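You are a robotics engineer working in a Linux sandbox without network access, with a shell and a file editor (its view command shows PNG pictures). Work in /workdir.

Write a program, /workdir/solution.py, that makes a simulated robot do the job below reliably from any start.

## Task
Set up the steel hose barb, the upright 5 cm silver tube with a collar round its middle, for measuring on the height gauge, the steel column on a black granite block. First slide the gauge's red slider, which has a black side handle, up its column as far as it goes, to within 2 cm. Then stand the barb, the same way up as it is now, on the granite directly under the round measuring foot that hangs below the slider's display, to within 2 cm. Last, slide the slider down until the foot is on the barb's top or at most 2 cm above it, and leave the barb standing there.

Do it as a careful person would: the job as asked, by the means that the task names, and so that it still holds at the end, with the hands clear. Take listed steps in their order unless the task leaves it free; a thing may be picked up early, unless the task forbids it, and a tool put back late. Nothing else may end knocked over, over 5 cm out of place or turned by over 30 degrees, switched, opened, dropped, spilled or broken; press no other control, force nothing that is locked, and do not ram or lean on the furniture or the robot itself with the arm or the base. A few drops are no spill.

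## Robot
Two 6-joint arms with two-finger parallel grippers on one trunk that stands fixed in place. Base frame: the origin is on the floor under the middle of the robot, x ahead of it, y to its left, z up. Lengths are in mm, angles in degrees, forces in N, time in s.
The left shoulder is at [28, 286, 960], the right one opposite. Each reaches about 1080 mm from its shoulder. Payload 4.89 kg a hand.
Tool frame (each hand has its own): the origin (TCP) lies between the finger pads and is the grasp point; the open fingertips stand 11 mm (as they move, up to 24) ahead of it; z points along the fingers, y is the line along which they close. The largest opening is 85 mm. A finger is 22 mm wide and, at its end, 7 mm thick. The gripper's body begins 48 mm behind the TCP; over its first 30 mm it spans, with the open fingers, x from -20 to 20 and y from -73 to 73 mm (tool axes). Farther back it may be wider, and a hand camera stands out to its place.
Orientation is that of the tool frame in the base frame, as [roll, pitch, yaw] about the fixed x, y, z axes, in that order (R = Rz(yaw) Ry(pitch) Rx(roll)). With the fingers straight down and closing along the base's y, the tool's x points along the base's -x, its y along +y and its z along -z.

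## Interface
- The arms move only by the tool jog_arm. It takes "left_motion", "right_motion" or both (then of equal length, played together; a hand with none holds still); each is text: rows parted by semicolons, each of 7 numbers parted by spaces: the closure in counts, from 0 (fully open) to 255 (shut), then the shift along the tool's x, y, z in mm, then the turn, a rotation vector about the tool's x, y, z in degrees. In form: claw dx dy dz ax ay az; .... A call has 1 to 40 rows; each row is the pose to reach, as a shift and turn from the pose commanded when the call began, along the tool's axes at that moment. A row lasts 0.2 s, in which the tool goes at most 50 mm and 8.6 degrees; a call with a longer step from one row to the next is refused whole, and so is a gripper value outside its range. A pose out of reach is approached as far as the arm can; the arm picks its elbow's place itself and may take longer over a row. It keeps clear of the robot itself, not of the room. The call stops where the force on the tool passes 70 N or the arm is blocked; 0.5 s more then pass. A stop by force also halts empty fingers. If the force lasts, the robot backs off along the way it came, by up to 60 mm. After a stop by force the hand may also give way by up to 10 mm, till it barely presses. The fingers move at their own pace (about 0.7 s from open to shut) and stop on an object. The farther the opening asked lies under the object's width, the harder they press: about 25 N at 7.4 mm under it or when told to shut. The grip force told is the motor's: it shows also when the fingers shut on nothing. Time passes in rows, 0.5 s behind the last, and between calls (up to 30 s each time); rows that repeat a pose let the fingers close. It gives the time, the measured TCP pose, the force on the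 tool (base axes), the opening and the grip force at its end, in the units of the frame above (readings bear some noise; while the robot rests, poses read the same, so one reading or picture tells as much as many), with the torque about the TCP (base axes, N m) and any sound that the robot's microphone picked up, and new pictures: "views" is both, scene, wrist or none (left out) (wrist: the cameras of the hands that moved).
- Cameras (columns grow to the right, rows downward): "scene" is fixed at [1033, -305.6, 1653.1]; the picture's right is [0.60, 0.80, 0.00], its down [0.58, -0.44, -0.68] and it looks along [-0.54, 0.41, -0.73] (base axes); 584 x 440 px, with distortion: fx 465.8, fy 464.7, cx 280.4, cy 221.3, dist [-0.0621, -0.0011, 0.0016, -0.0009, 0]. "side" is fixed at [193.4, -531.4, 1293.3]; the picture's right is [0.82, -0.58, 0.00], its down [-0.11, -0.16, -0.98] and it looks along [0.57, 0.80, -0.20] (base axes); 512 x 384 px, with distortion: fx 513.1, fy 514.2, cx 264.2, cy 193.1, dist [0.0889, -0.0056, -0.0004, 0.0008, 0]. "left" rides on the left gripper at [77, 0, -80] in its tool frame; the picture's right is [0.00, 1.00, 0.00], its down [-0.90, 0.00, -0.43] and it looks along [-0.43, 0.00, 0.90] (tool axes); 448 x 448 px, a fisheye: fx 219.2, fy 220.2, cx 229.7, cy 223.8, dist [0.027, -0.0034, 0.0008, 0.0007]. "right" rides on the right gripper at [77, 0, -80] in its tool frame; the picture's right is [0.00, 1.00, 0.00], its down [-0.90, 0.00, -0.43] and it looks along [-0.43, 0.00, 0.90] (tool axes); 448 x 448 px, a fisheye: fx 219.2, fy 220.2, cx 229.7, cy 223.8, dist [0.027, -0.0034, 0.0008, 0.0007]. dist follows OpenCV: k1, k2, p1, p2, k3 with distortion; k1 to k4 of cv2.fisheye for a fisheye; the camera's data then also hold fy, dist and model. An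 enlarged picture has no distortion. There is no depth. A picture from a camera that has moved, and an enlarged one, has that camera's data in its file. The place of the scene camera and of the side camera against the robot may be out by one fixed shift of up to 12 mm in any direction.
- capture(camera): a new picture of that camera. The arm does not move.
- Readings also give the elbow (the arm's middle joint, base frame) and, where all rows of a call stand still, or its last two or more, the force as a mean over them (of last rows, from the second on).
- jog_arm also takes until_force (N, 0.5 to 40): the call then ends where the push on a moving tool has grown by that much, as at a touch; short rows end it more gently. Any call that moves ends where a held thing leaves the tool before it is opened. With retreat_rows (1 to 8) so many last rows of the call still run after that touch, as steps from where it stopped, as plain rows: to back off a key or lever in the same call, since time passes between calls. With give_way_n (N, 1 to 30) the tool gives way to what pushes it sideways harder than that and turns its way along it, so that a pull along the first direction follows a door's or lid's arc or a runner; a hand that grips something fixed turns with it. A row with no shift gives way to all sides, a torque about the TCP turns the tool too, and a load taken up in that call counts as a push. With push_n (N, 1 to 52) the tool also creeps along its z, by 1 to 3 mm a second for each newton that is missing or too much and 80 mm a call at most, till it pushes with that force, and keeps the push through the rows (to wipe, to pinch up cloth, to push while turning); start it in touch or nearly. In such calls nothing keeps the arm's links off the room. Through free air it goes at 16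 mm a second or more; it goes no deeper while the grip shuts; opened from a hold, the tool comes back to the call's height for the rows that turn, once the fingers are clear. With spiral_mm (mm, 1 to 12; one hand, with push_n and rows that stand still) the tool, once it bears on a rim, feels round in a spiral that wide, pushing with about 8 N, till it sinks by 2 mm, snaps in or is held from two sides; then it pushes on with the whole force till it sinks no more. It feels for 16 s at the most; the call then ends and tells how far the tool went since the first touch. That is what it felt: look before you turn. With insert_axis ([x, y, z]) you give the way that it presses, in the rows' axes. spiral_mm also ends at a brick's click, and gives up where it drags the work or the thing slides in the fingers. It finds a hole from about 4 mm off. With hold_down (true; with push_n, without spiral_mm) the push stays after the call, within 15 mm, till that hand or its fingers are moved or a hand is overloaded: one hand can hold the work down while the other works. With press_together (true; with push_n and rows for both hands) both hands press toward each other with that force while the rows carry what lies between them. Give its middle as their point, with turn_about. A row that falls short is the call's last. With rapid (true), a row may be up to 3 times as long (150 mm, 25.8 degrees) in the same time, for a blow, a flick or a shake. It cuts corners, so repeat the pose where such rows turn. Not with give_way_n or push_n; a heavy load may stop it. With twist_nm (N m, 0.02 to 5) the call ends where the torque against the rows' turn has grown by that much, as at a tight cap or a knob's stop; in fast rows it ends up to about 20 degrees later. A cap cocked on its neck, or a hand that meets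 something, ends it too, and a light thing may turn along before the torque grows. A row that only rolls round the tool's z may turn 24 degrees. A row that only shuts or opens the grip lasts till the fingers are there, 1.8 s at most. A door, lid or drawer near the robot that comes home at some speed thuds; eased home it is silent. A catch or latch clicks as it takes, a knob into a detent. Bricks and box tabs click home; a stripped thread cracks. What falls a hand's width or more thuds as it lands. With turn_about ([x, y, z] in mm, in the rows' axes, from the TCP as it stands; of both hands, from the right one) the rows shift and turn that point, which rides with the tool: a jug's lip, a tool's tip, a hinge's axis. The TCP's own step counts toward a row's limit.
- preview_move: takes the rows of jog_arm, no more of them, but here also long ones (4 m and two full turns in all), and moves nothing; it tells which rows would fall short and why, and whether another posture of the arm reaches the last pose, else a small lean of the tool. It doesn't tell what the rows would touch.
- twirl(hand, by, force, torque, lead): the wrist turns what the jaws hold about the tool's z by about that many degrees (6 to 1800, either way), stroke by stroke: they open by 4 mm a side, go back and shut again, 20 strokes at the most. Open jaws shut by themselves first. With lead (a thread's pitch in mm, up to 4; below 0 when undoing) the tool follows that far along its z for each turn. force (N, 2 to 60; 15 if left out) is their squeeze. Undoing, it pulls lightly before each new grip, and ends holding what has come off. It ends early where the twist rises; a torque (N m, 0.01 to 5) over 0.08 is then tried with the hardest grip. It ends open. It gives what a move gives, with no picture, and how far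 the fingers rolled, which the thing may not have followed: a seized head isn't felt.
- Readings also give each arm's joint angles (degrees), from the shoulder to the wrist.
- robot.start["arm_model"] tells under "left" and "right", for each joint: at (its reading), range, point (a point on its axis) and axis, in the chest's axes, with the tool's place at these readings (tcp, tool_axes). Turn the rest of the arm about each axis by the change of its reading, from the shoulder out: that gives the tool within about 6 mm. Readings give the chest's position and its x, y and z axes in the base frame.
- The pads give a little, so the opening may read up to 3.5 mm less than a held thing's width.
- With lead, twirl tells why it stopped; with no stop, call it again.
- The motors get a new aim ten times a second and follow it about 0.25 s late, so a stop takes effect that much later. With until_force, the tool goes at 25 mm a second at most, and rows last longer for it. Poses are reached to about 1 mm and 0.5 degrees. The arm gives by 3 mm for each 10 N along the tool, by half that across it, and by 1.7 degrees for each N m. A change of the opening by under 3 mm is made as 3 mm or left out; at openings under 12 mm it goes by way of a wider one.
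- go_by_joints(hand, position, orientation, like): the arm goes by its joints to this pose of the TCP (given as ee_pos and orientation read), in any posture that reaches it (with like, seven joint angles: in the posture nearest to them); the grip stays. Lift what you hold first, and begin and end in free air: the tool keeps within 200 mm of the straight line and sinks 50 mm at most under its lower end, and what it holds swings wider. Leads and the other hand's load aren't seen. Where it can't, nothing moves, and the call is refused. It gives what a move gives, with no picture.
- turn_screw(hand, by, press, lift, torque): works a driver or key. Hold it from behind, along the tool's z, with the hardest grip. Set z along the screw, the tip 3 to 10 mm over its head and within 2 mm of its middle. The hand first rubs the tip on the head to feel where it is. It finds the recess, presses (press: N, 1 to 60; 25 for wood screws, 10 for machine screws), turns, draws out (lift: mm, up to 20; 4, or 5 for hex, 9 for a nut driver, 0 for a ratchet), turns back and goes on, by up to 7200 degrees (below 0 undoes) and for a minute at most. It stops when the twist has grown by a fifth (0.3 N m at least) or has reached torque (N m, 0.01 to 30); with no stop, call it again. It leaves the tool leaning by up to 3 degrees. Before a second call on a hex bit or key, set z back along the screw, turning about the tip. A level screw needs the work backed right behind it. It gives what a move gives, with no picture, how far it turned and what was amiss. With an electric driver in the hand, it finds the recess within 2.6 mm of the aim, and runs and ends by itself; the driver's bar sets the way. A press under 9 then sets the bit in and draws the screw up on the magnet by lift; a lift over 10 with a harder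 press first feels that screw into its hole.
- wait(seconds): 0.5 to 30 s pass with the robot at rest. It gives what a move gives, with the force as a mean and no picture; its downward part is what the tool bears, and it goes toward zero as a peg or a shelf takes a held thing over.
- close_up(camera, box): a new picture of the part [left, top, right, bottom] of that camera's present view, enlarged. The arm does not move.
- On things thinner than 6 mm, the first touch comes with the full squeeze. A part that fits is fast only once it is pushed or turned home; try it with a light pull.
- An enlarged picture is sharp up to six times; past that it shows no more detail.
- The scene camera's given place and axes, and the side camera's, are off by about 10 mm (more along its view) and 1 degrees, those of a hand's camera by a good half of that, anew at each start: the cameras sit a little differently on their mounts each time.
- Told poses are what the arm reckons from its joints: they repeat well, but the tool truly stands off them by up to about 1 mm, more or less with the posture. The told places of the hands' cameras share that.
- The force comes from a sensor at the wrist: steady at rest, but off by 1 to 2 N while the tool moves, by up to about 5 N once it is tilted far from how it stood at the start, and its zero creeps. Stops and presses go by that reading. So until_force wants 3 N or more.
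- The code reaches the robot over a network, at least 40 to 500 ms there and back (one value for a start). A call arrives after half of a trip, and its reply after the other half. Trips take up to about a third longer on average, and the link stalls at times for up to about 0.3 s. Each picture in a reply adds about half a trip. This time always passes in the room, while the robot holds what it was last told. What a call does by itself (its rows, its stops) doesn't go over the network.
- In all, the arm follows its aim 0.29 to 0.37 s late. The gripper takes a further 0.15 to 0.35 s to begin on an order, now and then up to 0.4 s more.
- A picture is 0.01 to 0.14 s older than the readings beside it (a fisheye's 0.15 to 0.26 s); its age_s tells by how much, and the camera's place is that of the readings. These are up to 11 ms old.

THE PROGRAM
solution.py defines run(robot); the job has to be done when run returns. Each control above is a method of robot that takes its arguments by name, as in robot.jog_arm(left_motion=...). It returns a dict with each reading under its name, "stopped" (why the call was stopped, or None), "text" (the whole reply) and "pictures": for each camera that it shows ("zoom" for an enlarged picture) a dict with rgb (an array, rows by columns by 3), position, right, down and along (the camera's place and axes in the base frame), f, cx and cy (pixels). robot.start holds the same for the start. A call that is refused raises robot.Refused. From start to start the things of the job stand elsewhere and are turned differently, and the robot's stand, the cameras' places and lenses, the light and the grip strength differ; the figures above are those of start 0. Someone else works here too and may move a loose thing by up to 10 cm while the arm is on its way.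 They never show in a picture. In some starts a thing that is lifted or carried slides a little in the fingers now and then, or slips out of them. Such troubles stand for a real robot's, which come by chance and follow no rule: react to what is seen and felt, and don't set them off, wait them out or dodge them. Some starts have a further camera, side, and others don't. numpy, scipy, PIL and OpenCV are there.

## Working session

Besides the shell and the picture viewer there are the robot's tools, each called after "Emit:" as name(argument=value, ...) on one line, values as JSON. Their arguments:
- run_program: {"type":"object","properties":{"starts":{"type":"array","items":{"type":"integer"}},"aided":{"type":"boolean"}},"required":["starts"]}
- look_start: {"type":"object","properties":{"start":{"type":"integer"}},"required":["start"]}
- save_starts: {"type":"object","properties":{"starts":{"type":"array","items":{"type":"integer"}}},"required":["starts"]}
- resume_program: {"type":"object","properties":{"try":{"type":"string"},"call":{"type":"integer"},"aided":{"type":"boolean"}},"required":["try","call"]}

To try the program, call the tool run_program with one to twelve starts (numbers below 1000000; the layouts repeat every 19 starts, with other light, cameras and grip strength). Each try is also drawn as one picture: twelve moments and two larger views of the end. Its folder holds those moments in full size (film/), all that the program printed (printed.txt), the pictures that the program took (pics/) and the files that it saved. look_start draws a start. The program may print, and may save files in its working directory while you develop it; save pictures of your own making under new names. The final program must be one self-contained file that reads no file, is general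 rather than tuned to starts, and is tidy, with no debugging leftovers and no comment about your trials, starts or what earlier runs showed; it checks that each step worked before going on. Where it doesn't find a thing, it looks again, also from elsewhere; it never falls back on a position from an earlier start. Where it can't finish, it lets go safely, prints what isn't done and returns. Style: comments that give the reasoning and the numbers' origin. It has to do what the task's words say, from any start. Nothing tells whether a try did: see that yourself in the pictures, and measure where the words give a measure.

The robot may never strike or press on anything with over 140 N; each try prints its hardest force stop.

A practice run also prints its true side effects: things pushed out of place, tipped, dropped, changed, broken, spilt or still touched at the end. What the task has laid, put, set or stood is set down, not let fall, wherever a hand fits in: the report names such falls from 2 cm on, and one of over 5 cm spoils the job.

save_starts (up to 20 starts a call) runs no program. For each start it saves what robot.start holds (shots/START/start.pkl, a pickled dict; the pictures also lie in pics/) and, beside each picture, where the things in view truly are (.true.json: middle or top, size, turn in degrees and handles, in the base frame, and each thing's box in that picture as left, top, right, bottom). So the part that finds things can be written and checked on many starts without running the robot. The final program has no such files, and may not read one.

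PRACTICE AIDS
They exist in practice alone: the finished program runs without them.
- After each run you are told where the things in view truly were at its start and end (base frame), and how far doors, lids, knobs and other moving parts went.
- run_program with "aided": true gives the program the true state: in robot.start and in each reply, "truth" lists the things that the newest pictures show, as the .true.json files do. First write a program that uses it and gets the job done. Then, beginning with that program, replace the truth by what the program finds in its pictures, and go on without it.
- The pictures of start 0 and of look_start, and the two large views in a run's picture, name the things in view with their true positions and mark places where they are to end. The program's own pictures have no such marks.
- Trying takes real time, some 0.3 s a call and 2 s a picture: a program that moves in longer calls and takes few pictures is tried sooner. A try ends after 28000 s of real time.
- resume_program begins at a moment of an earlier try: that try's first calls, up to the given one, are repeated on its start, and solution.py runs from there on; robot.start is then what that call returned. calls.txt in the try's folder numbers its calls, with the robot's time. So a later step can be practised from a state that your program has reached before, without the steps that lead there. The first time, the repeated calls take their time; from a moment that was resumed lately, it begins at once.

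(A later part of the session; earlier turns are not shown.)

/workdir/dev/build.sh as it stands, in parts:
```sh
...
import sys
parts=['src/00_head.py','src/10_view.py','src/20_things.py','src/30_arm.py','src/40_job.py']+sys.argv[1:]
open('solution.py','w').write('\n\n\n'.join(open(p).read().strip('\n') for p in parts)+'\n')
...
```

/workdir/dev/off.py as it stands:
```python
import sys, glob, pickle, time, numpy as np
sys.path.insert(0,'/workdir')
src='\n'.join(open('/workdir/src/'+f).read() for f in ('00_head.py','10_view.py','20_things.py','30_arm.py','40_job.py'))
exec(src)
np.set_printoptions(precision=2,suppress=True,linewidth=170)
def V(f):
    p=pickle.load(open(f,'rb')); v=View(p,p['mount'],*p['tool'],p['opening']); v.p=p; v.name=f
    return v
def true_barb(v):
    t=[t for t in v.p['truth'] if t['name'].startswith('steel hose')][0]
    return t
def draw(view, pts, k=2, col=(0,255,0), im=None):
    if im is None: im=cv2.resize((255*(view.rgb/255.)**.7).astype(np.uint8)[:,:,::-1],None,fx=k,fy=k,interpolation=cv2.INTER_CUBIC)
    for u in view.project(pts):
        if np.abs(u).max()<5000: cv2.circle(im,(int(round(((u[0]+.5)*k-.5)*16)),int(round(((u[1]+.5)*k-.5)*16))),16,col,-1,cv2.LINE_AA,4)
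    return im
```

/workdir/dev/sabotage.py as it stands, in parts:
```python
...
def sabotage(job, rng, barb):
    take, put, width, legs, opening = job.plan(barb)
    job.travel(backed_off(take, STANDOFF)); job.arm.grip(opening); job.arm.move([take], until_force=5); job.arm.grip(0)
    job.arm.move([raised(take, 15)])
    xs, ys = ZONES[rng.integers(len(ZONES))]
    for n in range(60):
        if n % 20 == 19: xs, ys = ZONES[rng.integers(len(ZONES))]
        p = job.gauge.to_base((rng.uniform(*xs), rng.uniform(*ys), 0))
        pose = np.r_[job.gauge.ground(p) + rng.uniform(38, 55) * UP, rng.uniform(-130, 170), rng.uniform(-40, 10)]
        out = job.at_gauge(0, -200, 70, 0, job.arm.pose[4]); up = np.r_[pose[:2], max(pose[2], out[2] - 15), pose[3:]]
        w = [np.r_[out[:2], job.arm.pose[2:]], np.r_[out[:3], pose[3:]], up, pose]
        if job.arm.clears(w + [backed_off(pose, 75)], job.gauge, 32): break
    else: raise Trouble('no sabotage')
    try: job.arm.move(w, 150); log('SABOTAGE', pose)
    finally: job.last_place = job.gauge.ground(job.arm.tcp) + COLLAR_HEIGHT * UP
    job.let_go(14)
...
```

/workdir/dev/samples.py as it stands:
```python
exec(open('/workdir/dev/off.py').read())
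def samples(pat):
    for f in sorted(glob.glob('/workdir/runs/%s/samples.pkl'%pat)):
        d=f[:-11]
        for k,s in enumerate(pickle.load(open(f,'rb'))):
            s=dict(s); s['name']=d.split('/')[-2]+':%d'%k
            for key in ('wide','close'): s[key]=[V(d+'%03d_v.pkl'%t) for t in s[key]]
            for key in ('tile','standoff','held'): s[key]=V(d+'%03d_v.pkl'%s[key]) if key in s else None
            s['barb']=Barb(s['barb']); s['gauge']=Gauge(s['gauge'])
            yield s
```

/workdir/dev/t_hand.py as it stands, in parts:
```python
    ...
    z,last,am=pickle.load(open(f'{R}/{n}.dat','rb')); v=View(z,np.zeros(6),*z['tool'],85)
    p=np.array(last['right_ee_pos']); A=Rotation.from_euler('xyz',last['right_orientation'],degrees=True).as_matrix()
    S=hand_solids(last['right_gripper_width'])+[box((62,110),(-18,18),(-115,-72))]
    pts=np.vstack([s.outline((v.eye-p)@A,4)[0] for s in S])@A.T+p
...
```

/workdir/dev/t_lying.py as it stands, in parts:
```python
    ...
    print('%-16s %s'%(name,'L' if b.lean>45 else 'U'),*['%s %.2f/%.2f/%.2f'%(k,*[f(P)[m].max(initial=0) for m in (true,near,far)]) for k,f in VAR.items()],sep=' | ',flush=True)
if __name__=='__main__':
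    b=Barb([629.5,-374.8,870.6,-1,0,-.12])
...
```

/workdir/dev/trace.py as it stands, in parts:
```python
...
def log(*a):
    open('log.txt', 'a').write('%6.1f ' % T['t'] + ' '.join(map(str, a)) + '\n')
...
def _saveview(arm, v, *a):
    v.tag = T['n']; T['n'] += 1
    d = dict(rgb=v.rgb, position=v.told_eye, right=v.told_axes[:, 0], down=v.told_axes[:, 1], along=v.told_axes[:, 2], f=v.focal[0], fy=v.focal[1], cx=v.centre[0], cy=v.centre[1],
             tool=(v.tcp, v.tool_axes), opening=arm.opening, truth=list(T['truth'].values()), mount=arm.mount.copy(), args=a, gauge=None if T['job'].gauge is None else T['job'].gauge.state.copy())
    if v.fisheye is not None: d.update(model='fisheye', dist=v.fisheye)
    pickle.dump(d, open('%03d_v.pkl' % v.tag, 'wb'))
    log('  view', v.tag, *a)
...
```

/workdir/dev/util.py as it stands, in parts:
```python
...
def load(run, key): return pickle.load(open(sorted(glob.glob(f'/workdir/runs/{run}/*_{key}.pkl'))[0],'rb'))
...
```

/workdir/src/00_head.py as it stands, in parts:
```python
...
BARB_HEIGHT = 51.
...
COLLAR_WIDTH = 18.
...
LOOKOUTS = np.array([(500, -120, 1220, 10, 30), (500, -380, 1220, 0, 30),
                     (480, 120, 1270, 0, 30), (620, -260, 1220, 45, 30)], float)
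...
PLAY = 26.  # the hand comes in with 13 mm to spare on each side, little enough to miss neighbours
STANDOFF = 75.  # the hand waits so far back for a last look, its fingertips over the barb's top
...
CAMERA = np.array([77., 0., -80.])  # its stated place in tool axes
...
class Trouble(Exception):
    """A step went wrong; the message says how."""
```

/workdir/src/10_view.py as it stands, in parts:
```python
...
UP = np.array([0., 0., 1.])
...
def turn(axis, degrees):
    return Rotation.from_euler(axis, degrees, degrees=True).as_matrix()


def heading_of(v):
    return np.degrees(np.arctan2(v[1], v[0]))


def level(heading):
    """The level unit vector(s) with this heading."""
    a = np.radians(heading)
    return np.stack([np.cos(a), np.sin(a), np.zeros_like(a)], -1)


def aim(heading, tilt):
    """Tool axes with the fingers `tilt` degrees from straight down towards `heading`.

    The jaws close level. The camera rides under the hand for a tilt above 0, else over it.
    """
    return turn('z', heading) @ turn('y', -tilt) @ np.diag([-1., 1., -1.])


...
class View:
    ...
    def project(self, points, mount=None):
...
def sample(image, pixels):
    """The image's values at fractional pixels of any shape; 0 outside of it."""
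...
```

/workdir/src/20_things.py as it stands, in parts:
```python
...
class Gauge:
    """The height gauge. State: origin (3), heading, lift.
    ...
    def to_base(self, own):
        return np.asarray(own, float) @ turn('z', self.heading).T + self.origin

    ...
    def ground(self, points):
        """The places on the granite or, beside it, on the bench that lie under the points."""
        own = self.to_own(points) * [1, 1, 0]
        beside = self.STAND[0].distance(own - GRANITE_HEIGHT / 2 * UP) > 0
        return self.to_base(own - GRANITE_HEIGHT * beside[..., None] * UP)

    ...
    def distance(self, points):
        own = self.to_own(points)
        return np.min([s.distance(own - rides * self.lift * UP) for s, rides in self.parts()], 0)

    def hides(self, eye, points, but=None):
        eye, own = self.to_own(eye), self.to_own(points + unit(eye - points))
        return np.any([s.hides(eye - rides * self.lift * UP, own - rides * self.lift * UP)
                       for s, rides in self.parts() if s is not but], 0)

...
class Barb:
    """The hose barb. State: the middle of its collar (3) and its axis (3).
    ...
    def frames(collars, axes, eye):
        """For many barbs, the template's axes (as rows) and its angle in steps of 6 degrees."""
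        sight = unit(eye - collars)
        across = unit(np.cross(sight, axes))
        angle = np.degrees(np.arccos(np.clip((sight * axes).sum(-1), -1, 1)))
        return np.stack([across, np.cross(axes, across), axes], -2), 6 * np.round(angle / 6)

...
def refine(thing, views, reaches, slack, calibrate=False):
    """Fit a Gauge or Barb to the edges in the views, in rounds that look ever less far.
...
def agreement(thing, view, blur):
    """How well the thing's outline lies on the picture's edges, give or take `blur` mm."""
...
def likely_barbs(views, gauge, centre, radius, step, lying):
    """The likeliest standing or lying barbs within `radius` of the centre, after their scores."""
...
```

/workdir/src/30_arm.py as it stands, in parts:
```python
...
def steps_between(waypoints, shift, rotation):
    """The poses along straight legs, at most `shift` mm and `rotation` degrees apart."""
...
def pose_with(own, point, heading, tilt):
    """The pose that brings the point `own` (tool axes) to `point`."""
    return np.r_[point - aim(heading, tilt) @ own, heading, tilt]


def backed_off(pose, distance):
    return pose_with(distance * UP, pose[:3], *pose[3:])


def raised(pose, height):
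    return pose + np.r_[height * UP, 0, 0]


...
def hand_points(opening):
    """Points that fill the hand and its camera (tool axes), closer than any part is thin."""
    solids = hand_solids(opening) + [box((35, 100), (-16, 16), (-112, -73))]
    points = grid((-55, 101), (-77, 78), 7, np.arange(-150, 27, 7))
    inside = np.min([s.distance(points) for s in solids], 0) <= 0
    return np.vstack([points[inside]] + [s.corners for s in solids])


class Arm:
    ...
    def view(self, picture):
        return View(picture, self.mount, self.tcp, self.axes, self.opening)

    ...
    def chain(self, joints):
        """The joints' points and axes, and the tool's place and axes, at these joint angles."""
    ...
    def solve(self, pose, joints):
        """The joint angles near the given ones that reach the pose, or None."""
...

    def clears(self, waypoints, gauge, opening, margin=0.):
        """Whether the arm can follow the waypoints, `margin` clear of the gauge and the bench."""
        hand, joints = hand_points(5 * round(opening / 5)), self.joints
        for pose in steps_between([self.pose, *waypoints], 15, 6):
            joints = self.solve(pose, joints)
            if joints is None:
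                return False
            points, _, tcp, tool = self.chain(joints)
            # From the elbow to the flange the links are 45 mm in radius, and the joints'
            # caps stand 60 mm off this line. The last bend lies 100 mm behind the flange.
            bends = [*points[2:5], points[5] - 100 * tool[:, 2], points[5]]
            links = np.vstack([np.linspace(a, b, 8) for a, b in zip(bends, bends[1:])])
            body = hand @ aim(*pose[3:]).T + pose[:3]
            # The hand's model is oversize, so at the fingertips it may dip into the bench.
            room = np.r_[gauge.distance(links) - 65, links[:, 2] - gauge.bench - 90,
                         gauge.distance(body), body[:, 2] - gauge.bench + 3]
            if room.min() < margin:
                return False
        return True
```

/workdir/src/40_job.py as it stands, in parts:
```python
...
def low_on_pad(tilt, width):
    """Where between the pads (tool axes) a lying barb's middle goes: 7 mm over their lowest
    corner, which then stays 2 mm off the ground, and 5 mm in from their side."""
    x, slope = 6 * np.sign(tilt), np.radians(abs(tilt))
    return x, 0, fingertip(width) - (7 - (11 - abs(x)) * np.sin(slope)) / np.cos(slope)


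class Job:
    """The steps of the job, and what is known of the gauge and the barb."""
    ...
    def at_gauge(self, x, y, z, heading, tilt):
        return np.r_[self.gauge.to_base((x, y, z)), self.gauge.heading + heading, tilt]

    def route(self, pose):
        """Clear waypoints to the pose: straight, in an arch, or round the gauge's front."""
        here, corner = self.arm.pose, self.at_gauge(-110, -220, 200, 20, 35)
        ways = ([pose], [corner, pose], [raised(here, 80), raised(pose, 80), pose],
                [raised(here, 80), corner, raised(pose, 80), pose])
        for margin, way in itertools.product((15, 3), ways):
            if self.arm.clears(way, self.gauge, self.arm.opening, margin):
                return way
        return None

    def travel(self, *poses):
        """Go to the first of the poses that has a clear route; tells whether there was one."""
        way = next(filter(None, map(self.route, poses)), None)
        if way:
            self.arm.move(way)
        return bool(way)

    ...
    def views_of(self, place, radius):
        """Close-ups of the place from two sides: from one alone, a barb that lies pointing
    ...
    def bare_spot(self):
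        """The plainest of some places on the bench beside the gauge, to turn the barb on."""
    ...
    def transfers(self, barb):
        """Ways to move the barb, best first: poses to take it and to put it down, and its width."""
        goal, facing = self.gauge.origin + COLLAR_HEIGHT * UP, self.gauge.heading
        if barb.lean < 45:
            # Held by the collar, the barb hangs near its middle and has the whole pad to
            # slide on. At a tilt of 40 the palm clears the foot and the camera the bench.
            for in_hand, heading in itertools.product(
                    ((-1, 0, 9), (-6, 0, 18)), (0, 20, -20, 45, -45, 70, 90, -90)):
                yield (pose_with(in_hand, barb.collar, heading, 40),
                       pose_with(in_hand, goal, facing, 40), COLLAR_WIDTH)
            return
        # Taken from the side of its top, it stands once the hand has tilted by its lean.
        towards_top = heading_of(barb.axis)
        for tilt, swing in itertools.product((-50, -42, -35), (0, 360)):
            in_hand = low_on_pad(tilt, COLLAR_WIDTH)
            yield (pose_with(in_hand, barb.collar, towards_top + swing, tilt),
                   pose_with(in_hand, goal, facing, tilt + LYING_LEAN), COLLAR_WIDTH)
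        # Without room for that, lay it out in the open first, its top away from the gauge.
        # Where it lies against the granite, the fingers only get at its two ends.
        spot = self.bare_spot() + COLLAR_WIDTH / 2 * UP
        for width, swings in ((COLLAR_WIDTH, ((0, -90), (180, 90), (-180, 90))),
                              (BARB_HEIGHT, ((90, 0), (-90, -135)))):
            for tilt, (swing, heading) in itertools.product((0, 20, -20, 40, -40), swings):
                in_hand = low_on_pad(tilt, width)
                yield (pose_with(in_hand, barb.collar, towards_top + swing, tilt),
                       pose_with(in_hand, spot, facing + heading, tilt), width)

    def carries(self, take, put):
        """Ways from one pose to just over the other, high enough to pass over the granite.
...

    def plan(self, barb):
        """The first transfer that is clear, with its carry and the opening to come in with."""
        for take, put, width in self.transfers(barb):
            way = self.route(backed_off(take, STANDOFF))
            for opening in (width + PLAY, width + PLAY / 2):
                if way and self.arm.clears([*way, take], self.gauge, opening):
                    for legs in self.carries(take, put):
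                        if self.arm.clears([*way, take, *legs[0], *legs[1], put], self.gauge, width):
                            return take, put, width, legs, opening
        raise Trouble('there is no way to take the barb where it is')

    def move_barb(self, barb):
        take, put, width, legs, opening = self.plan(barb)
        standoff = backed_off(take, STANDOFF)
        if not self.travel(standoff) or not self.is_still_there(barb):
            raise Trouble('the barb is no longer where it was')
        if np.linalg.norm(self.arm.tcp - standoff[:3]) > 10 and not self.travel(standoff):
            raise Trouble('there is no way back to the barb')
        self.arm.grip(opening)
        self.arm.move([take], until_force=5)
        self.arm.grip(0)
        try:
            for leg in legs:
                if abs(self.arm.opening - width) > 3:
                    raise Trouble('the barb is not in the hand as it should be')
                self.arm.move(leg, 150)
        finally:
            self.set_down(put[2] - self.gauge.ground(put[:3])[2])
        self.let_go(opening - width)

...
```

```bash
cd /workdir; cat > dev/t_best.py <<'E'
exec(open('/workdir/dev/off.py').read())
import re
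def cases(pat):
    for d in sorted(glob.glob('/workdir/runs/%s/'%pat)):
        for l in open(d+'log.txt'):
            m=re.search(r'BEST \[([\d, ]+)\] (\S+) \[([^\]]+)\]',l)
            if m:
                vs=[V(d+'%03d_v.pkl'%int(t)) for t in m[1].split(',')]
                yield d.split('/')[-2]+':'+m[1].replace(' ',''),vs,Gauge(vs[0].p['gauge']),np.array(m[3].split(),float),np.array(true_barb(vs[-1])['centre'])
def tint(barb,view):
    h,r=np.meshgrid(np.arange(-21,25,3.),[-3.5,0,3.5])
    fr,_=Barb.frames(barb.collar,barb.axis,view.eye)
    pts=barb.collar+np.c_[r.ravel(),0*r.ravel(),h.ravel()]@fr
    c=sample(view.rgb,view.project(pts))+5.
    return np.median(np.log(c[:,[0,2]]/c[:,[1]]),0), np.median(c[:,1])
def fits(views,gauge,place):
    F=[refine(rough, views, (1.5, 1, .7), (3, 3, .7, .1 * lying, .1 * lying, 0)) for lying in (False, True) for _, rough in likely_barbs(views, gauge, place, 30, 1., lying)]
    return F,[np.mean([agreement(fit, view, .25) for view in views]) for fit in F]
if __name__=='__main__':
    out=[]
    for name,vs,g,place,tr in cases(sys.argv[1]):
        F,S=fits(vs,g,place)
        if not F: continue
        b=F[int(np.argmax(S))]; true=np.linalg.norm((b.collar-tr)[:2])<5
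        out.append((name,len(vs),true,b.lean>45,max(S),[tint(b,v) for v in vs],b.state))
    pickle.dump(out,open('/tmp/best_%s.pkl'%sys.argv[2],'wb'))
E
(timeout 550 python3 dev/t_best.py '011_start[23]*' a & timeout 550 python3 dev/t_best.py '011_start[58]' b; wait); python3 - <<'E'
import pickle,numpy as np
np.set_printoptions(precision=2,suppress=True)
R=sum([pickle.load(open('/tmp/best_%s.pkl'%k,'rb')) for k in 'ab'],[])
T=np.array([t[0] for r in R if r[2] for t in r[5]]); print('true',len(T),T.min(0),T.max(0),T.mean(0))
for r in R:
    if not r[2] and r[4]>.35: print(r[0],r[1],'%.2f'%r[4],*[t[0] for t in r[5]],*['%.0f'%t[1] for t in r[5]])
E
```

```text
true 157 [-0.04 -0.25] [0.26 0.04] [ 0.03 -0.02]
011_start2:21 1 0.39 [-0.44 -0.5 ] 73
011_start2:22 1 0.48 [ 0.12 -0.16] 135
011_start2:31 1 0.55 [ 0.13 -0.15] 122
011_start2:32,33 2 0.38 [ 0.31 -0.36] [ 0.35 -0.4 ] 31 27
011_start2:35 1 0.37 [ 0.07 -0.16] 60
011_start2:36 1 0.46 [-0.49 -0.71] 30
011_start2:37 1 0.44 [ 0.06 -0.1 ] 136
011_start2:38 1 0.41 [ 0.14 -0.07] 82
011_start2:45 1 0.52 [ 0.13 -0.16] 165
011_start2:48 1 0.36 [ 0.41 -0.6 ] 147
011_start2:49 1 0.65 [ 0.15 -0.18] 71
011_start2:50,51 2 0.37 [ 0.19 -0.26] [ 0.4  -0.41] 55 31
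011_start2:52 1 0.59 [-0.34  0.38] 88
011_start2:55 1 0.41 [0.08 0.04] 78
011_start2:56 1 0.49 [ 0.11 -0.18] 118
011_start2:66 1 0.43 [ 0.18 -0.1 ] 85
011_start2:67 1 0.48 [ 0.13 -0.14] 189
011_start2:69 1 0.46 [ 0.02 -0.07] 148
011_start2:70 1 0.47 [ 0.13 -0.19] 97
011_start30:24 1 0.38 [ 0.36 -0.53] 136
011_start30:25 1 0.48 [ 0.09 -0.1 ] 136
011_start30:28 1 0.63 [ 0.1 -0.1] 62
011_start30:31 1 0.55 [-0.4   0.45] 74
011_start8:42 1 0.61 [ 0.12 -0.22] 46
011_start8:43,44 2 0.39 [ 0.13 -0.21] [ 0.29 -0.36] 65 34
011_start8:45 1 0.53 [-0.14  0.08] 56
```

```bash
cd /workdir; ls shots | tr '\n' ' '; cat > dev/kin.py <<'E'
exec(open('/workdir/dev/off.py').read())
import json
class Fake:
    def __init__(s,n): s.start=pickle.load(open('/workdir/shots/%d/start.pkl'%n,'rb'))
def put(arm,*poses):
    j=arm.joints
    for p in steps_between([arm.pose,*poses],15,6):
        j=arm.solve(p,j)
        if j is None: raise Trouble('unreachable %s'%p)
    r=dict(arm.reading); a=np.array(r['right_joint angles'],float); a[arm.driven]=j; r['right_joint angles']=a
    r['right_ee_pos']=poses[-1][:3]; r['right_orientation']=Rotation.from_matrix(aim(*poses[-1][3:])).as_euler('xyz',degrees=True); r['right_gripper_width']=44.
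    arm.reading=r
def make(n,g):
    job=Job(Fake(n)); job.gauge=Gauge(g)
    job.arm.move=lambda w,*a,**k: put(job.arm,*w)
    job.arm.zoom=lambda *a: job.arm.pose
    return job
E
cat > /tmp/t.py <<'E'
exec(open('/workdir/dev/kin.py').read())
job=make(11,[630,150,906,0,140])
p=np.array([657.6,47.8,909.2,-108.4,-3.2]); put(job.arm,np.array([600,-100,1000,-108,0.]),backed_off(p,75))
place=np.array([657.6,48,885.1])
for heading in (0,45,-45,90):
  for back,up,tilt in ((40, 150, 30), (110, 110, 40)):
    pose=np.r_[place - back * level(heading) + up * UP, heading, tilt]
    body=hand_points(45)@aim(*pose[3:]).T+pose[:3]
    print(heading,back,'hidden',job.gauge.hides(pose[:3] + aim(*pose[3:]) @ CAMERA, place[None])[0],'room %.0f'%job.gauge.distance(body).min(),job.route(pose) is not None)
print([len(job.route(l) or []) for l in LOOKOUTS])
E
python3 /tmp/t.py; grep -A6 "SABOTAGE \[ *657.6" runs/011_start30/log.txt | cut -c1-200
```

```text
0 1 10 11 12 13 14 15 16 17 18 2 3 4 5 6 7 8 9 0 40 hidden False room 10 False
0 110 hidden False room 64 False
45 40 hidden False room 52 False
45 110 hidden False room 77 False
-45 40 hidden False room -13 False
-45 110 hidden False room 14 False
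90 40 hidden False room 57 False
90 110 hidden False room 113 False
[0, 1, 0, 1]
 110.2 SABOTAGE [ 657.6   47.8  909.2 -108.4   -3.2]
 111.9   grip 32.0 -> 31.7 0.1 [0.0, 0.5, 0.1] 
 114.1   follow 1 [ 656.2   43.9  983.8 -108.5   -3.3] (80,)  -> [ 656.2   43.9  983.3 -108.5   -3.3] F [-0.4, -0.2, -0.3] w 31.7  
 114.1 INSPECT [657.6  48.  885.1] -> None true ([653.0, 36.0, 869.0], 97, -7.0) cpu 0.3
 119.4   follow 1 [ 500. -380. 1220.    0.   30.] (200.0, None)  -> [ 500.  -379.5 1221.6    0.2   30. ] F [-1.2, 1.0, -3.9] w 31.7  
 119.4   view 18 [ 610.  -640.   860.9] 165
 119.4   view 19 [ 610.  -410.   860.9] 165
```

```bash
cd /workdir; python3 - <<'E'
import re
p='src/40_job.py'; s=open(p).read()
old=s[s.index("    def route(self, pose):"):s.index("    def travel(self")]
new='''    def route(self, pose):
        """Clear waypoints to the pose: straight, in an arch, or round the gauge's front."""
        here, corner = self.arm.pose, self.at_gauge(-110, -220, 200, 20, 35)
        # Close beside the gauge the hand has no room to turn, so it may have to step away.
        away = here + np.r_[100 * level(heading_of(here[:3] - self.gauge.origin)), 0, 0]
        ways = ([pose], [corner, pose], [raised(here, 80), raised(pose, 80), pose],
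                [raised(here, 80), corner, raised(pose, 80), pose], [away, corner, pose])
        for margin, way in itertools.product((15, 3), ways):
            if self.arm.clears(way, self.gauge, self.arm.opening, margin):
                return way
        return None

'''
s=s.replace(old,new)
open(p,'w').write(s)
E
python3 /tmp/t.py; python3 - <<'E'
import json,glob
for n in range(19):
    t=json.load(open(glob.glob('/workdir/shots/%d/pics/*scene*.true.json'%n)[0])); t=t if isinstance(t,list) else t['things']
    d={x['name']:x for x in t}
    g=[v for k,v in d.items() if k.startswith('granite')]; b=[v for k,v in d.items() if k.startswith('steel hose')]
    print(n,g and g[0].get('top'),g and g[0].get('yaw'),b and b[0]['centre'])
E
```

```text
0 40 hidden False room 10 False
0 110 hidden False room 64 False
45 40 hidden False room 52 False
45 110 hidden False room 77 False
-45 40 hidden False room -13 False
-45 110 hidden False room 14 False
90 40 hidden False room 57 False
90 110 hidden False room 113 False
[0, 1, 0, 1]
0 [680.0, 150.0, 905.0] -90.0 [844.0, -36.0, 886.0]
1 [680.0, 150.0, 905.0] -90.0 [884.0, -173.0, 886.0]
2 [630.0, 150.0, 905.0] -90.0 [699.0, -373.0, 886.0]
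3 [630.0, 150.0, 905.0] -90.0 [683.0, -233.0, 886.0]
4 [680.0, 200.0, 905.0] -90.0 [633.0, -79.0, 886.0]
5 [680.0, 150.0, 905.0] -90.0 [560.0, -95.0, 886.0]
6 [630.0, 150.0, 905.0] -90.0 [529.0, -90.0, 886.0]
7 [680.0, 100.0, 905.0] -90.0 [572.0, -237.0, 886.0]
8 [680.0, 100.0, 905.0] -90.0 [806.0, -96.0, 886.0]
9 [630.0, 200.0, 905.0] -90.0 [790.0, 30.0, 886.0]
10 [630.0, 100.0, 905.0] -90.0 [658.0, -51.0, 886.0]
11 [630.0, 150.0, 905.0] -90.0 [872.0, -221.0, 886.0]
12 [630.0, 100.0, 905.0] -90.0 [596.0, -376.0, 886.0]
13 [630.0, 150.0, 905.0] -90.0 [725.0, -265.0, 886.0]
14 [630.0, 150.0, 905.0] -90.0 [538.0, -337.0, 886.0]
15 [630.0, 150.0, 905.0] -90.0 [686.0, -196.0, 886.0]
16 [630.0, 150.0, 905.0] -90.0 [589.0, -268.0, 886.0]
17 [630.0, 150.0, 905.0] -90.0 [821.0, -234.0, 886.0]
18 [580.0, 200.0, 905.0] -90.0 [691.0, -250.0, 886.0]
```

```bash
cd /workdir; cat >> /tmp/t.py <<'E'
here=job.arm.pose; print(here, job.arm.joints)
away = here + np.r_[100 * level(heading_of(here[:3] - job.gauge.origin)), 0, 0]; corner=job.at_gauge(-110, -220, 200, 20, 35)
j=job.arm.joints
for pose in steps_between([here,away,corner],15,6):
    j=job.arm.solve(pose,j)
    if j is None: print('ik',pose); break
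    points,_,tcp,tool=job.arm.chain(j)
    bends = [*points[2:5], points[5] - 100 * tool[:, 2], points[5]]
    links = np.vstack([np.linspace(a, b, 8) for a, b in zip(bends, bends[1:])])
    body=hand_points(45)@aim(*pose[3:]).T+pose[:3]
    print(pose,'%.0f %.0f'%(job.gauge.distance(body).min(),job.gauge.distance(links).min()-65),j.round())
print(job.arm.limits)
E
python3 /tmp/t.py | tail -45 | head -20
```

```text
0 110 hidden False room 64 False
45 40 hidden False room 52 False
45 110 hidden False room 77 False
-45 40 hidden False room -13 False
-45 110 hidden False room 14 False
90 40 hidden False room 57 False
90 110 hidden False room 113 False
[0, 1, 0, 1]
[ 656.28   43.83  984.08 -108.4    -3.2 ] [ 26.95  35.84  66.37 104.48  87.74 135.39]
[ 659.71   29.96  984.08 -108.4    -3.2 ] 12 0 [ 26.  35.  68. 105.  88. 134.]
[ 663.14   16.09  984.08 -108.4    -3.2 ] 20 2 [ 25.  34.  69. 105.  88. 133.]
[ 666.58    2.23  984.08 -108.4    -3.2 ] 18 16 [ 24.  34.  70. 106.  88. 132.]
[ 670.01  -11.64  984.08 -108.4    -3.2 ] 15 30 [ 22.  33.  71. 106.  88. 131.]
[ 673.44  -25.51  984.08 -108.4    -3.2 ] 18 44 [ 21.  32.  72. 106.  88. 130.]
[ 676.87  -39.38  984.08 -108.4    -3.2 ] 27 58 [ 20.  32.  73. 107.  87. 129.]
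[ 680.3   -53.24  984.08 -108.4    -3.2 ] 35 72 [ 19.  31.  74. 107.  87. 127.]
[ 673.33  -53.97  989.38 -102.82   -1.54] 36 69 [ 20.  31.  73. 105.  89. 122.]
[666.36 -54.7  994.68 -97.23   0.12] 33 65 [ 20.  30.  73. 103.  90. 117.]
[659.4  -55.43 999.99 -91.65   1.78] 45 59 [ 21.  30.  73. 102.  92. 113.]
[ 652.43  -56.16 1005.29  -86.07    3.44] 61 54 [ 22.  29.  73. 101.  93. 108.]
```

```bash
cd /workdir; python3 - <<'E'
p='src/40_job.py'; s=open(p).read()
s=s.replace('''        for margin, way in itertools.product((15, 3), ways):
''','''        # The last margin is for getting out of a tight place; the arm's model is oversize.
        for margin, way in itertools.product((15, 3, -1), ways):
''')
open(p,'w').write(s)
E
python3 /tmp/t.py | head -9
cat > dev/t_cover.py <<'E'
exec(open('/workdir/dev/kin.py').read())
rng=np.random.default_rng(int(sys.argv[1])); G=[(0,680,150),(2,630,150),(4,680,200),(7,680,100),(9,630,200),(10,630,100),(18,580,200)]
t0=time.time(); n=0
while time.time()-t0<520:
    k,gx,gy=G[rng.integers(len(G))]; job=make(k,[gx,gy,906,0,140]); job.bare_spot=lambda: job.gauge.ground(job.gauge.to_base((90,-280,0)))
    put(job.arm,job.at_gauge(-110,-220,200,20,35))
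    zone=rng.integers(3); own=[(rng.uniform(-60,70),rng.uniform(-65,65),0),(rng.uniform(-90,130),rng.uniform(-150,-83),0),(rng.uniform(-100,250),rng.uniform(-560,-150),0)][zone]
    h=rng.uniform(-180,180); b=Barb([*(job.gauge.ground(job.gauge.to_base(own))+9*UP),*(turn('yz',(97,h))@UP)])
    ends=b.collar+np.outer(np.linspace(-24,27,6),b.axis)
    if zone and job.gauge.distance(ends).min()<7: continue
    if zone==0 and job.gauge.distance(ends+8*UP).min()<7: continue
    v=job.views_of(b.collar,55); t1=time.time()
    try: r=job.plan(b); r='w%.0f tilt %.0f->%.0f'%(r[2],r[0][4],r[1][4])
    except Trouble: r='NOWAY'
    print(k,zone,np.round(own[:2]),'%.0f'%h,'views',len(v),r,'%.0fs'%(time.time()-t1),flush=True)
E
(python3 dev/t_cover.py 1 > /tmp/c1.txt & python3 dev/t_cover.py 2 > /tmp/c2.txt; wait); cat /tmp/c[12].txt | awk '{print $2}' | sort | uniq -c; cat /tmp/c[12].txt | grep -E "NOWAY|views [01]"
```

```text
0 40 hidden False room 10 True
0 110 hidden False room 64 True
45 40 hidden False room 52 True
45 110 hidden False room 77 True
-45 40 hidden False room -13 False
-45 110 hidden False room 14 True
90 40 hidden False room 57 True
90 110 hidden False room 113 True
[3, 1, 3, 1]
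     20 0
     12 1
     18 2
0 0 [47. 24.] -151 views 2 NOWAY 47s
9 0 [ 22. -16.] 48 views 2 NOWAY 45s
18 0 [39. 26.] -16 views 2 NOWAY 33s
4 0 [-19. -24.] 93 views 2 NOWAY 41s
10 0 [ 50. -49.] 123 views 2 NOWAY 39s
18 0 [68. 34.] 1 views 2 NOWAY 22s
0 0 [ 4. 61.] 146 views 2 NOWAY 37s
4 0 [-21.  65.] 47 views 2 NOWAY 45s
10 0 [-21.  41.] -160 views 2 NOWAY 57s
7 0 [25.  8.] 48 views 2 NOWAY 48s
18 0 [60. -4.] 138 views 2 NOWAY 51s
0 0 [ 48. -52.] 157 views 2 NOWAY 36s
0 0 [-22.  56.] 118 views 2 NOWAY 51s
7 0 [-53.  63.] -48 views 2 NOWAY 51s
18 0 [-27.  16.] 17 views 2 NOWAY 25s
7 0 [-26.  -4.] -92 views 2 NOWAY 36s
2 0 [48. 60.] -83 views 2 NOWAY 21s
10 0 [-40. -59.] -27 views 2 NOWAY 49s
```

```bash
cd /workdir; cat > /tmp/t.py <<'E'
exec(open('/workdir/dev/kin.py').read())
def why(arm,waypoints,gauge,opening):
    hand, joints = hand_points(5 * round(opening / 5)), arm.joints
    for n,pose in enumerate(steps_between([arm.pose, *waypoints], 15, 6)):
        joints = arm.solve(pose, joints)
        if joints is None: return 'ik at %s'%pose.round()
        points, _, tcp, tool = arm.chain(joints)
        bends = [*points[2:5], points[5] - 100 * tool[:, 2], points[5]]
        links = np.vstack([np.linspace(a, b, 8) for a, b in zip(bends, bends[1:])])
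        body = hand @ aim(*pose[3:]).T + pose[:3]
        for nm,r in (('link-gauge',gauge.distance(links) - 65),('link-bench', links[:, 2] - gauge.bench - 90),('hand-gauge',gauge.distance(body)),('hand-bench', body[:, 2] - gauge.bench + 3)):
            if r.min()<0: return '%s %.1f pt %s at %s'%(nm,r.min(),hand[r.argmin()].round() if 'hand' in nm else r.argmin(),pose.round())
for k,gx,gy,own,h in ((4,680,200,(-19,-24,0),93),(18,580,200,(-27,16,0),17)):
    job=make(k,[gx,gy,906,0,140]); job.bare_spot=lambda: job.gauge.ground(job.gauge.to_base((90,-280,0)))
    put(job.arm,job.at_gauge(-110,-220,200,20,35))
    b=Barb([*(job.gauge.ground(job.gauge.to_base(own))+9*UP),*(turn('yz',(97,h))@UP)])
    for take,pt,w in job.transfers(b):
        if take[4]<35 or not -60<take[3]<130: continue
        way=job.route(backed_off(take,STANDOFF))
        print(take.round(),w,way and (why(job.arm,[*way,take],job.gauge,w+13) or [why(job.arm,[*way,take,*l[0],*l[1],pt],job.gauge,w) for l in job.carries(take,pt)]))
E
python3 /tmp/t.py
grep -h -B1 -A0 "held thing left" runs/0{09,10,11}*/log.txt | grep follow | grep "held thing" | sed 's/.*-> \[\([^]]*\)\].*row \([0-9]*\).*/\1 row \2/' | awk '{printf "%s %s %s r%s; ", $1,$2,$3,$7}'
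```

```text
[661. 169. 933.  93.  40.] 18.0 ['hand-gauge -0.1 pt [12.  9. 26.] at [661. 169. 933.  93.  40.]', 'hand-gauge -0.1 pt [12.  9. 26.] at [661. 169. 933.  93.  40.]', 'hand-gauge -0.1 pt [12.  9. 26.] at [661. 169. 933.  93.  40.]']
[656. 176. 931.   3.  40.] 51.0 ['hand-gauge -0.3 pt [12. 24. 23.] at [656. 176. 931.   3.  40.]', 'hand-gauge -0.3 pt [12. 24. 23.] at [656. 176. 931.   3.  40.]', 'hand-gauge -0.3 pt [12. 24. 23.] at [656. 176. 931.   3.  40.]']
[546. 214. 933.  17.  40.] 18.0 ['hand-gauge -0.1 pt [12.  9. 26.] at [546. 214. 933.  17.  40.]', 'hand-gauge -0.1 pt [12.  9. 26.] at [546. 214. 933.  17.  40.]', 'hand-gauge -0.1 pt [12.  9. 26.] at [546. 214. 933.  17.  40.]']
[555. 211. 931. 107.  40.] 51.0 link-gauge -5.6 pt 31 at [560. 192. 954. 107.  40.]
806.3 -116. 951.2 r5; 786.8 -123.2 954. r5; 692.8 -373.6 951. r5; 676.1 -295.9 950.9 r4; 668.7 15.4 950.1 r4; 719. -347.3 975.5 r5; 681.4 -138.8 909.7 r20; 765.8 -120.5 974.6 r24; 689.3 -269.1 951.8 r8; 683.7 -44.4 952.8 r7; 710.4 1.8 953.4 r7; 631.8 64.7 953.3 r4; 677.1 -108.8 946.1 r9; 628.6 -49.4 966.7 r24; 629.7 -49.2 952.7 r8; 770.4 -49.7 911.5 r21; 731.1 -210.3 901.1 r8; 727.9 -197.7 967.8 r20; 731.3 -193.4 949.5 r6; 793.6 -317. 946.1 r5; 843.7 -158.9 952.9 r6; 731.1 -99.6 953.8 r20; 
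```

```bash
cd /workdir; python3 - <<'E'
p='src/30_arm.py'; s=open(p).read()
old=s[s.index("            # The hand's model is oversize, so at the fingertips"):s.index("            if room.min() < margin")]
new='''            room = np.r_[gauge.distance(links) - 65, links[:, 2] - gauge.bench - 90,
                         np.minimum(gauge.distance(body), body[:, 2] - gauge.bench) + oversize]
'''
s=s.replace(old,new)
s=s.replace('''        hand, joints = hand_points(5 * round(opening / 5)), self.joints
''','''        hand, joints = hand_points(5 * round(opening / 5)), self.joints
        oversize = 1.5 * (hand[:, 2] > 10)  # of the fingertips, which need all the room there is
''')
open(p,'w').write(s)
E
sed -i 's/<520/<400/' dev/t_cover.py
(python3 dev/t_cover.py 1 > /tmp/c1.txt & python3 dev/t_cover.py 2 > /tmp/c2.txt; wait); cat /tmp/c[12].txt | awk '{print $2}' | sort | uniq -c; cat /tmp/c[12].txt | grep -E "NOWAY|views [01]"; cat /tmp/c[12].txt | awk '$2==0' | grep -v NOWAY
```

```text
     13 0
      7 1
     10 2
0 0 [47. 24.] -151 views 2 NOWAY 49s
9 0 [ 22. -16.] 48 views 2 NOWAY 67s
18 0 [39. 26.] -16 views 2 NOWAY 64s
4 0 [-19. -24.] 93 views 2 NOWAY 61s
7 0 [25.  8.] 48 views 2 NOWAY 51s
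18 0 [60. -4.] 138 views 2 NOWAY 54s
0 0 [ 48. -52.] 157 views 2 NOWAY 50s
0 0 [-22.  56.] 118 views 2 NOWAY 59s
18 0 [-27.  16.] 17 views 2 NOWAY 37s
18 0 [ -8. -39.] 173 views 2 w18 tilt -50->47 1s
10 0 [-21.  41.] -160 views 2 w18 tilt 40->40 40s
2 0 [-55.  26.] 171 views 2 w18 tilt -50->47 1s
7 0 [-53.  63.] -48 views 2 w51 tilt 20->20 71s
```

```bash
cd /workdir; sed -i "s/(('link-gauge',gauge.distance(links) - 65),('link-bench', links\[:, 2\] - gauge.bench - 90),('hand-gauge',gauge.distance(body)),/(('link-gauge',gauge.distance(links) - 65),('link-bench', links[:, 2] - gauge.bench - 90),('hand-gauge',gauge.distance(body)+1.5*(hand[:,2]>10)),/" /tmp/t.py; sed -i 's/(18,580,200,(-27,16,0),17))/(18,580,200,(-27,16,0),17),(9,630,200,(22,-16,0),48),(0,680,150,(48,-52,0),157))/' /tmp/t.py; python3 /tmp/t.py
```

```text
[661. 169. 933.  93.  40.] 18.0 ['link-gauge -1.4 pt 23 at [749. -26. 948. -55.  40.]', 'link-gauge -6.1 pt 23 at [730.   0. 948. -43.  40.]', 'link-gauge -4.9 pt 29 at [640.   0. 948. -72.  40.]']
[656. 176. 931.   3.  40.] 51.0 ['link-gauge -6.4 pt 31 at [685. 113. 946. -32.  40.]', 'link-gauge -6.6 pt 23 at [730.   0. 946. -43.  40.]', 'link-gauge -4.6 pt 29 at [640.   0. 946. -72.  40.]']
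[546. 214. 933.  17.  40.] 18.0 ['link-gauge -8.1 pt 31 at [593. 105. 948. -24.  40.]', 'link-gauge -5.5 pt 23 at [630.   0. 948. -42.  40.]', 'link-gauge -4.9 pt 29 at [540.   0. 948. -72.  40.]']
[555. 211. 931. 107.  40.] 51.0 link-gauge -5.6 pt 31 at [560. 192. 954. 107.  40.]
[647. 178. 933.  48.  40.] 18.0 link-gauge -3.9 pt 31 at [641. 171. 945.  48.  40.]
[648. 188. 931. -42.  40.] 51.0 None
[721. 101. 933. -23.  40.] 18.0 None
[726.  93. 931.  67.  40.] 51.0 ['link-gauge -2.0 pt 25 at [747.  -4. 946. -22.  40.]', 'link-gauge -0.4 pt 23 at [730. -50. 946. -40.  40.]', 'link-gauge -0.9 pt 29 at [640. -50. 946. -70.  40.]']
```

```bash
cd /workdir; cat > /tmp/t2.py <<'E'
exec(open('/workdir/dev/kin.py').read())
class No(Exception): pass
def no(): raise No
for k,gx,gy in eval(sys.argv[1]):
  for own in ((50,-240,0),(90,-360,0)):
    s=''
    for h in range(-180,180,15):
        job=make(k,[gx,gy,906,0,140]); job.bare_spot=no
        put(job.arm,job.at_gauge(-110,-220,200,20,35))
        b=Barb([*(job.gauge.ground(job.gauge.to_base(own))+9*UP),*(turn('yz',(97,h))@UP)])
        try: s+='%4.0f'%job.plan(b)[0][4]
        except No: s+='   .'
    print('%2d %-14s'%(k,own),s,flush=True)
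E
python3 -c "print(' '*17,''.join('%4d'%h for h in range(-180,180,15)))"; (python3 /tmp/t2.py "[(4,680,200),(7,680,100)]" & python3 /tmp/t2.py "[(10,630,100),(18,580,200)]"; wait)
```

```text
                  -180-165-150-135-120-105 -90 -75 -60 -45 -30 -15   0  15  30  45  60  75  90 105 120 135 150 165
10 (50, -240, 0)   -50   . -50 -50 -50 -50 -50 -50 -50 -50 -50 -42 -35 -35 -35   .   .   .   .   .   . -42 -50 -50
 4 (50, -240, 0)   -50   .   . -50 -50 -50 -50 -50 -50 -50   .   .   .   .   .   .   .   .   .   .   . -42 -50 -50
10 (90, -360, 0)     . -50 -50 -50 -50 -50 -50 -50 -50 -50 -42 -35 -35 -35 -35 -35 -50 -42 -42 -42 -50 -50 -50 -50
 4 (90, -360, 0)     .   . -50 -50 -50 -50 -50 -50 -50 -42   .   .   .   .   .   .   . -35 -42 -42 -50 -50 -50 -50
18 (50, -240, 0)   -50   .   . -50 -50 -50 -50 -50 -50 -50 -50 -42 -35 -35   .   .   .   .   .   .   . -42 -50 -50
 7 (50, -240, 0)   -42   . -50 -50 -50 -50 -50 -50 -50 -50 -35   .   .   .   .   .   .   .   .   .   . -42 -50 -50
18 (90, -360, 0)   -42   . -50 -50 -50 -50 -50 -50 -50 -50 -50 -42 -35 -35 -35 -35 -42 -42 -42 -42 -50 -50 -50 -50
 7 (90, -360, 0)     . -50 -50 -50 -50 -50 -50 -50 -50 -42   .   .   .   .   .   . -35 -42 -42 -42 -50 -50 -50 -50
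```

```bash
cd /workdir; python3 - <<'E'
p='src/30_arm.py'; s=open(p).read()
old=s[s.index("    def clears(self"):]
new='''    def room(self, waypoints, gauge, opening):
        """How near the arm would come to the gauge or the bench on the way through the
        waypoints; far below 0 if it would run into them or cannot reach."""
        hand, joints, least = hand_points(5 * round(opening / 5)), self.joints, np.inf
        oversize = 1.5 * (hand[:, 2] > 10)  # of the fingertips, which need all the room there is
        for pose in steps_between([self.pose, *waypoints], 15, 6):
            joints = self.solve(pose, joints)
            if joints is None or least < -3:
                return -np.inf
            points, _, tcp, tool = self.chain(joints)
            # From the elbow to the flange the links are 45 mm in radius, and the joints'
            # caps stand 60 mm off this line. The last bend lies 100 mm behind the flange.
            bends = [*points[2:5], points[5] - 100 * tool[:, 2], points[5]]
            links = np.vstack([np.linspace(a, b, 8) for a, b in zip(bends, bends[1:])])
            body = hand @ aim(*pose[3:]).T + pose[:3]
            least = np.r_[least, gauge.distance(links) - 65, links[:, 2] - gauge.bench - 90,
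                          gauge.distance(body) + oversize, body[:, 2] - gauge.bench + oversize].min()
        return least
'''
s=s.replace(old,new); open(p,'w').write(s)
p='src/40_job.py'; s=open(p).read()
old=s[s.index("        # The last margin is for getting"):s.index("    def travel(self")]
new='''        # Take the first way with 15 mm to spare, else the roomiest. The arm's model is
        # oversize, so a way that only grazes it still leads out of a tight place.
        best, most = None, -2
        for way in ways:
            room = np.floor(self.arm.room(way, self.gauge, self.arm.opening))
            if room > most:
                best, most = way, room
            if most >= 15:
                break
        return best

'''
s=s.replace(old,new)
s=s.replace("((0, -90), (180, 90), (-180, 90))","((0, -55), (180, 90), (-180, 90))")
old=s[s.index("    def plan(self"):s.index("    def move_barb(self")]
new='''    def plan(self, barb):
        """The first transfer that is clear, with its carry and the opening to come in with."""
        def clear(waypoints, opening):
            return self.arm.room(waypoints, self.gauge, opening) >= 0

        for take, put, width in self.transfers(barb):
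            way = self.route(backed_off(take, STANDOFF))
            for opening in (width + PLAY, width + PLAY / 2):
                if way and clear([*way, take], opening):
                    for legs in self.carries(take, put):
                        if clear([*way, take, *legs[0], *legs[1], put], width):
                            return take, put, width, legs, opening
        raise Trouble('there is no way to take the barb where it is')

'''
s=s.replace(old,new)
open(p,'w').write(s)
E
sed -i 's/job.arm.clears(w + \[backed_off(pose, 75)\], job.gauge, 32)/job.arm.room(w + [backed_off(pose, 75)], job.gauge, 32) >= 0/' dev/sabotage.py
(python3 dev/t_cover.py 1 > /tmp/c1.txt & python3 dev/t_cover.py 2 > /tmp/c2.txt; wait); cat /tmp/c[12].txt | awk '{print $2}' | sort | uniq -c; cat /tmp/c[12].txt | grep -E "NOWAY|views [01]"; cat /tmp/c[12].txt | awk '$2==0' | grep -v NOWAY
```

```text
     36 0
     23 1
     33 2
0 0 [47. 24.] -151 views 2 NOWAY 15s
9 0 [ 22. -16.] 48 views 2 NOWAY 17s
18 0 [39. 26.] -16 views 2 NOWAY 15s
10 0 [ 50. -49.] 123 views 2 NOWAY 18s
18 0 [68. 34.] 1 views 2 NOWAY 12s
10 0 [ 33. -29.] 13 views 2 NOWAY 17s
4 1 [ 11. -94.] 22 views 2 NOWAY 16s
18 0 [66. 25.] 173 views 2 NOWAY 20s
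7 0 [25.  8.] 48 views 2 NOWAY 18s
18 0 [60. -4.] 138 views 2 NOWAY 16s
0 0 [ 48. -52.] 157 views 2 NOWAY 26s
0 0 [-22.  56.] 118 views 2 NOWAY 23s
2 0 [48. 60.] -83 views 2 NOWAY 11s
10 1 [120. -98.] 150 views 2 NOWAY 19s
2 0 [42. 28.] -68 views 2 NOWAY 15s
0 0 [ 58. -34.] 162 views 2 NOWAY 25s
18 0 [ -8. -39.] 173 views 2 w18 tilt -50->47 1s
4 0 [-19. -24.] 93 views 2 w18 tilt 40->40 11s
0 0 [ 4. 61.] 146 views 2 w18 tilt 40->40 11s
4 0 [-21.  65.] 47 views 2 w18 tilt 40->40 8s
7 0 [-36.  23.] 4 views 2 w18 tilt 20->20 12s
0 0 [-13. -53.] -145 views 2 w18 tilt 40->40 9s
0 0 [-49. -37.] -172 views 2 w18 tilt -50->47 4s
18 0 [-42.  63.] -163 views 2 w18 tilt -50->47 3s
4 0 [-50. -30.] 117 views 2 w18 tilt 40->40 12s
10 0 [-21.  41.] -160 views 2 w18 tilt 40->40 20s
2 0 [-55.  26.] 171 views 2 w18 tilt -50->47 1s
7 0 [-53.  63.] -48 views 2 w18 tilt 40->40 11s
18 0 [-27.  16.] 17 views 2 w18 tilt 40->40 11s
7 0 [-26.  -4.] -92 views 2 w18 tilt 40->40 13s
10 0 [-40. -59.] -27 views 2 w18 tilt 20->20 7s
18 0 [-39. -42.] -29 views 2 w18 tilt 20->20 6s
2 0 [ 35. -57.] -115 views 2 w18 tilt -50->47 1s
9 0 [-53.  33.] -64 views 2 w51 tilt 20->20 17s
4 0 [ 56. -26.] 75 views 2 w18 tilt 40->40 11s
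0 0 [-44.  41.] 37 views 2 w18 tilt 40->40 10s
2 0 [ 35. -51.] 16 views 2 w51 tilt 40->40 15s
7 0 [-17.  32.] -22 views 2 w18 tilt 40->40 11s
```

```bash
cd /workdir; cat /tmp/c[12].txt | grep NOWAY | tr -d '[]' | awk '{print $1,$3,$4,$5}' > /tmp/noway.txt; cat > /tmp/t3.py <<'E'
exec(open('/workdir/dev/kin.py').read())
G={0:(680,150),2:(630,150),4:(680,200),7:(680,100),9:(630,200),10:(630,100),18:(580,200)}
def transfers(self,barb):
    facing=self.gauge.heading; towards_top=heading_of(barb.axis); spot = self.bare_spot() + COLLAR_WIDTH / 2 * UP
    for width, swings in ((COLLAR_WIDTH, ((0, -55), (180, 90), (-180, 90))),(BARB_HEIGHT, ((90, 0), (-90, -135),(270,0),(-270,-135)))):
        for tilt, (swing, heading) in itertools.product((50,60,-55,-65), swings):
            in_hand = low_on_pad(tilt, width)
            yield (pose_with(in_hand, barb.collar, towards_top + swing, tilt),pose_with(in_hand, spot+(6*UP if tilt>40 else 0), facing + heading, min(tilt,40)), width)
Job.transfers=transfers
for l in open('/tmp/noway.txt').readlines()[int(sys.argv[1])::2]:
    k,x,y,h=map(float,l.split()); k=int(k)
    job=make(k,[*G[k],906,0,140]); job.bare_spot=lambda: job.gauge.ground(job.gauge.to_base((90,-280,0)))
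    put(job.arm,job.at_gauge(-110,-220,200,20,35))
    b=Barb([*(job.gauge.ground(job.gauge.to_base((x,y,0)))+9*UP),*(turn('yz',(97,h))@UP)])
    try: r=job.plan(b); r='w%.0f heading %.0f tilt %.0f->%.0f'%(r[2],r[0][3],r[0][4],r[1][4])
    except Trouble: r='NOWAY'
    print(l.strip(),r,flush=True)
E
(python3 /tmp/t3.py 0 & python3 /tmp/t3.py 1; wait)
```

```text
9 22. -16. 48 w18 heading 48 tilt 50->40
10 50. -49. 123 w18 heading 123 tilt 50->40
10 33. -29. 13 w18 heading 13 tilt 50->40
0 47. 24. -151 NOWAY
18 66. 25. 173 NOWAY
18 39. 26. -16 NOWAY
18 60. -4. 138 NOWAY
18 68. 34. 1 NOWAY
0 -22. 56. 118 NOWAY
4 11. -94. 22 NOWAY
10 120. -98. 150 NOWAY
7 25. 8. 48 NOWAY
0 48. -52. 157 NOWAY
0 58. -34. 162 NOWAY
2 48. 60. -83 NOWAY
2 42. 28. -68 NOWAY
```

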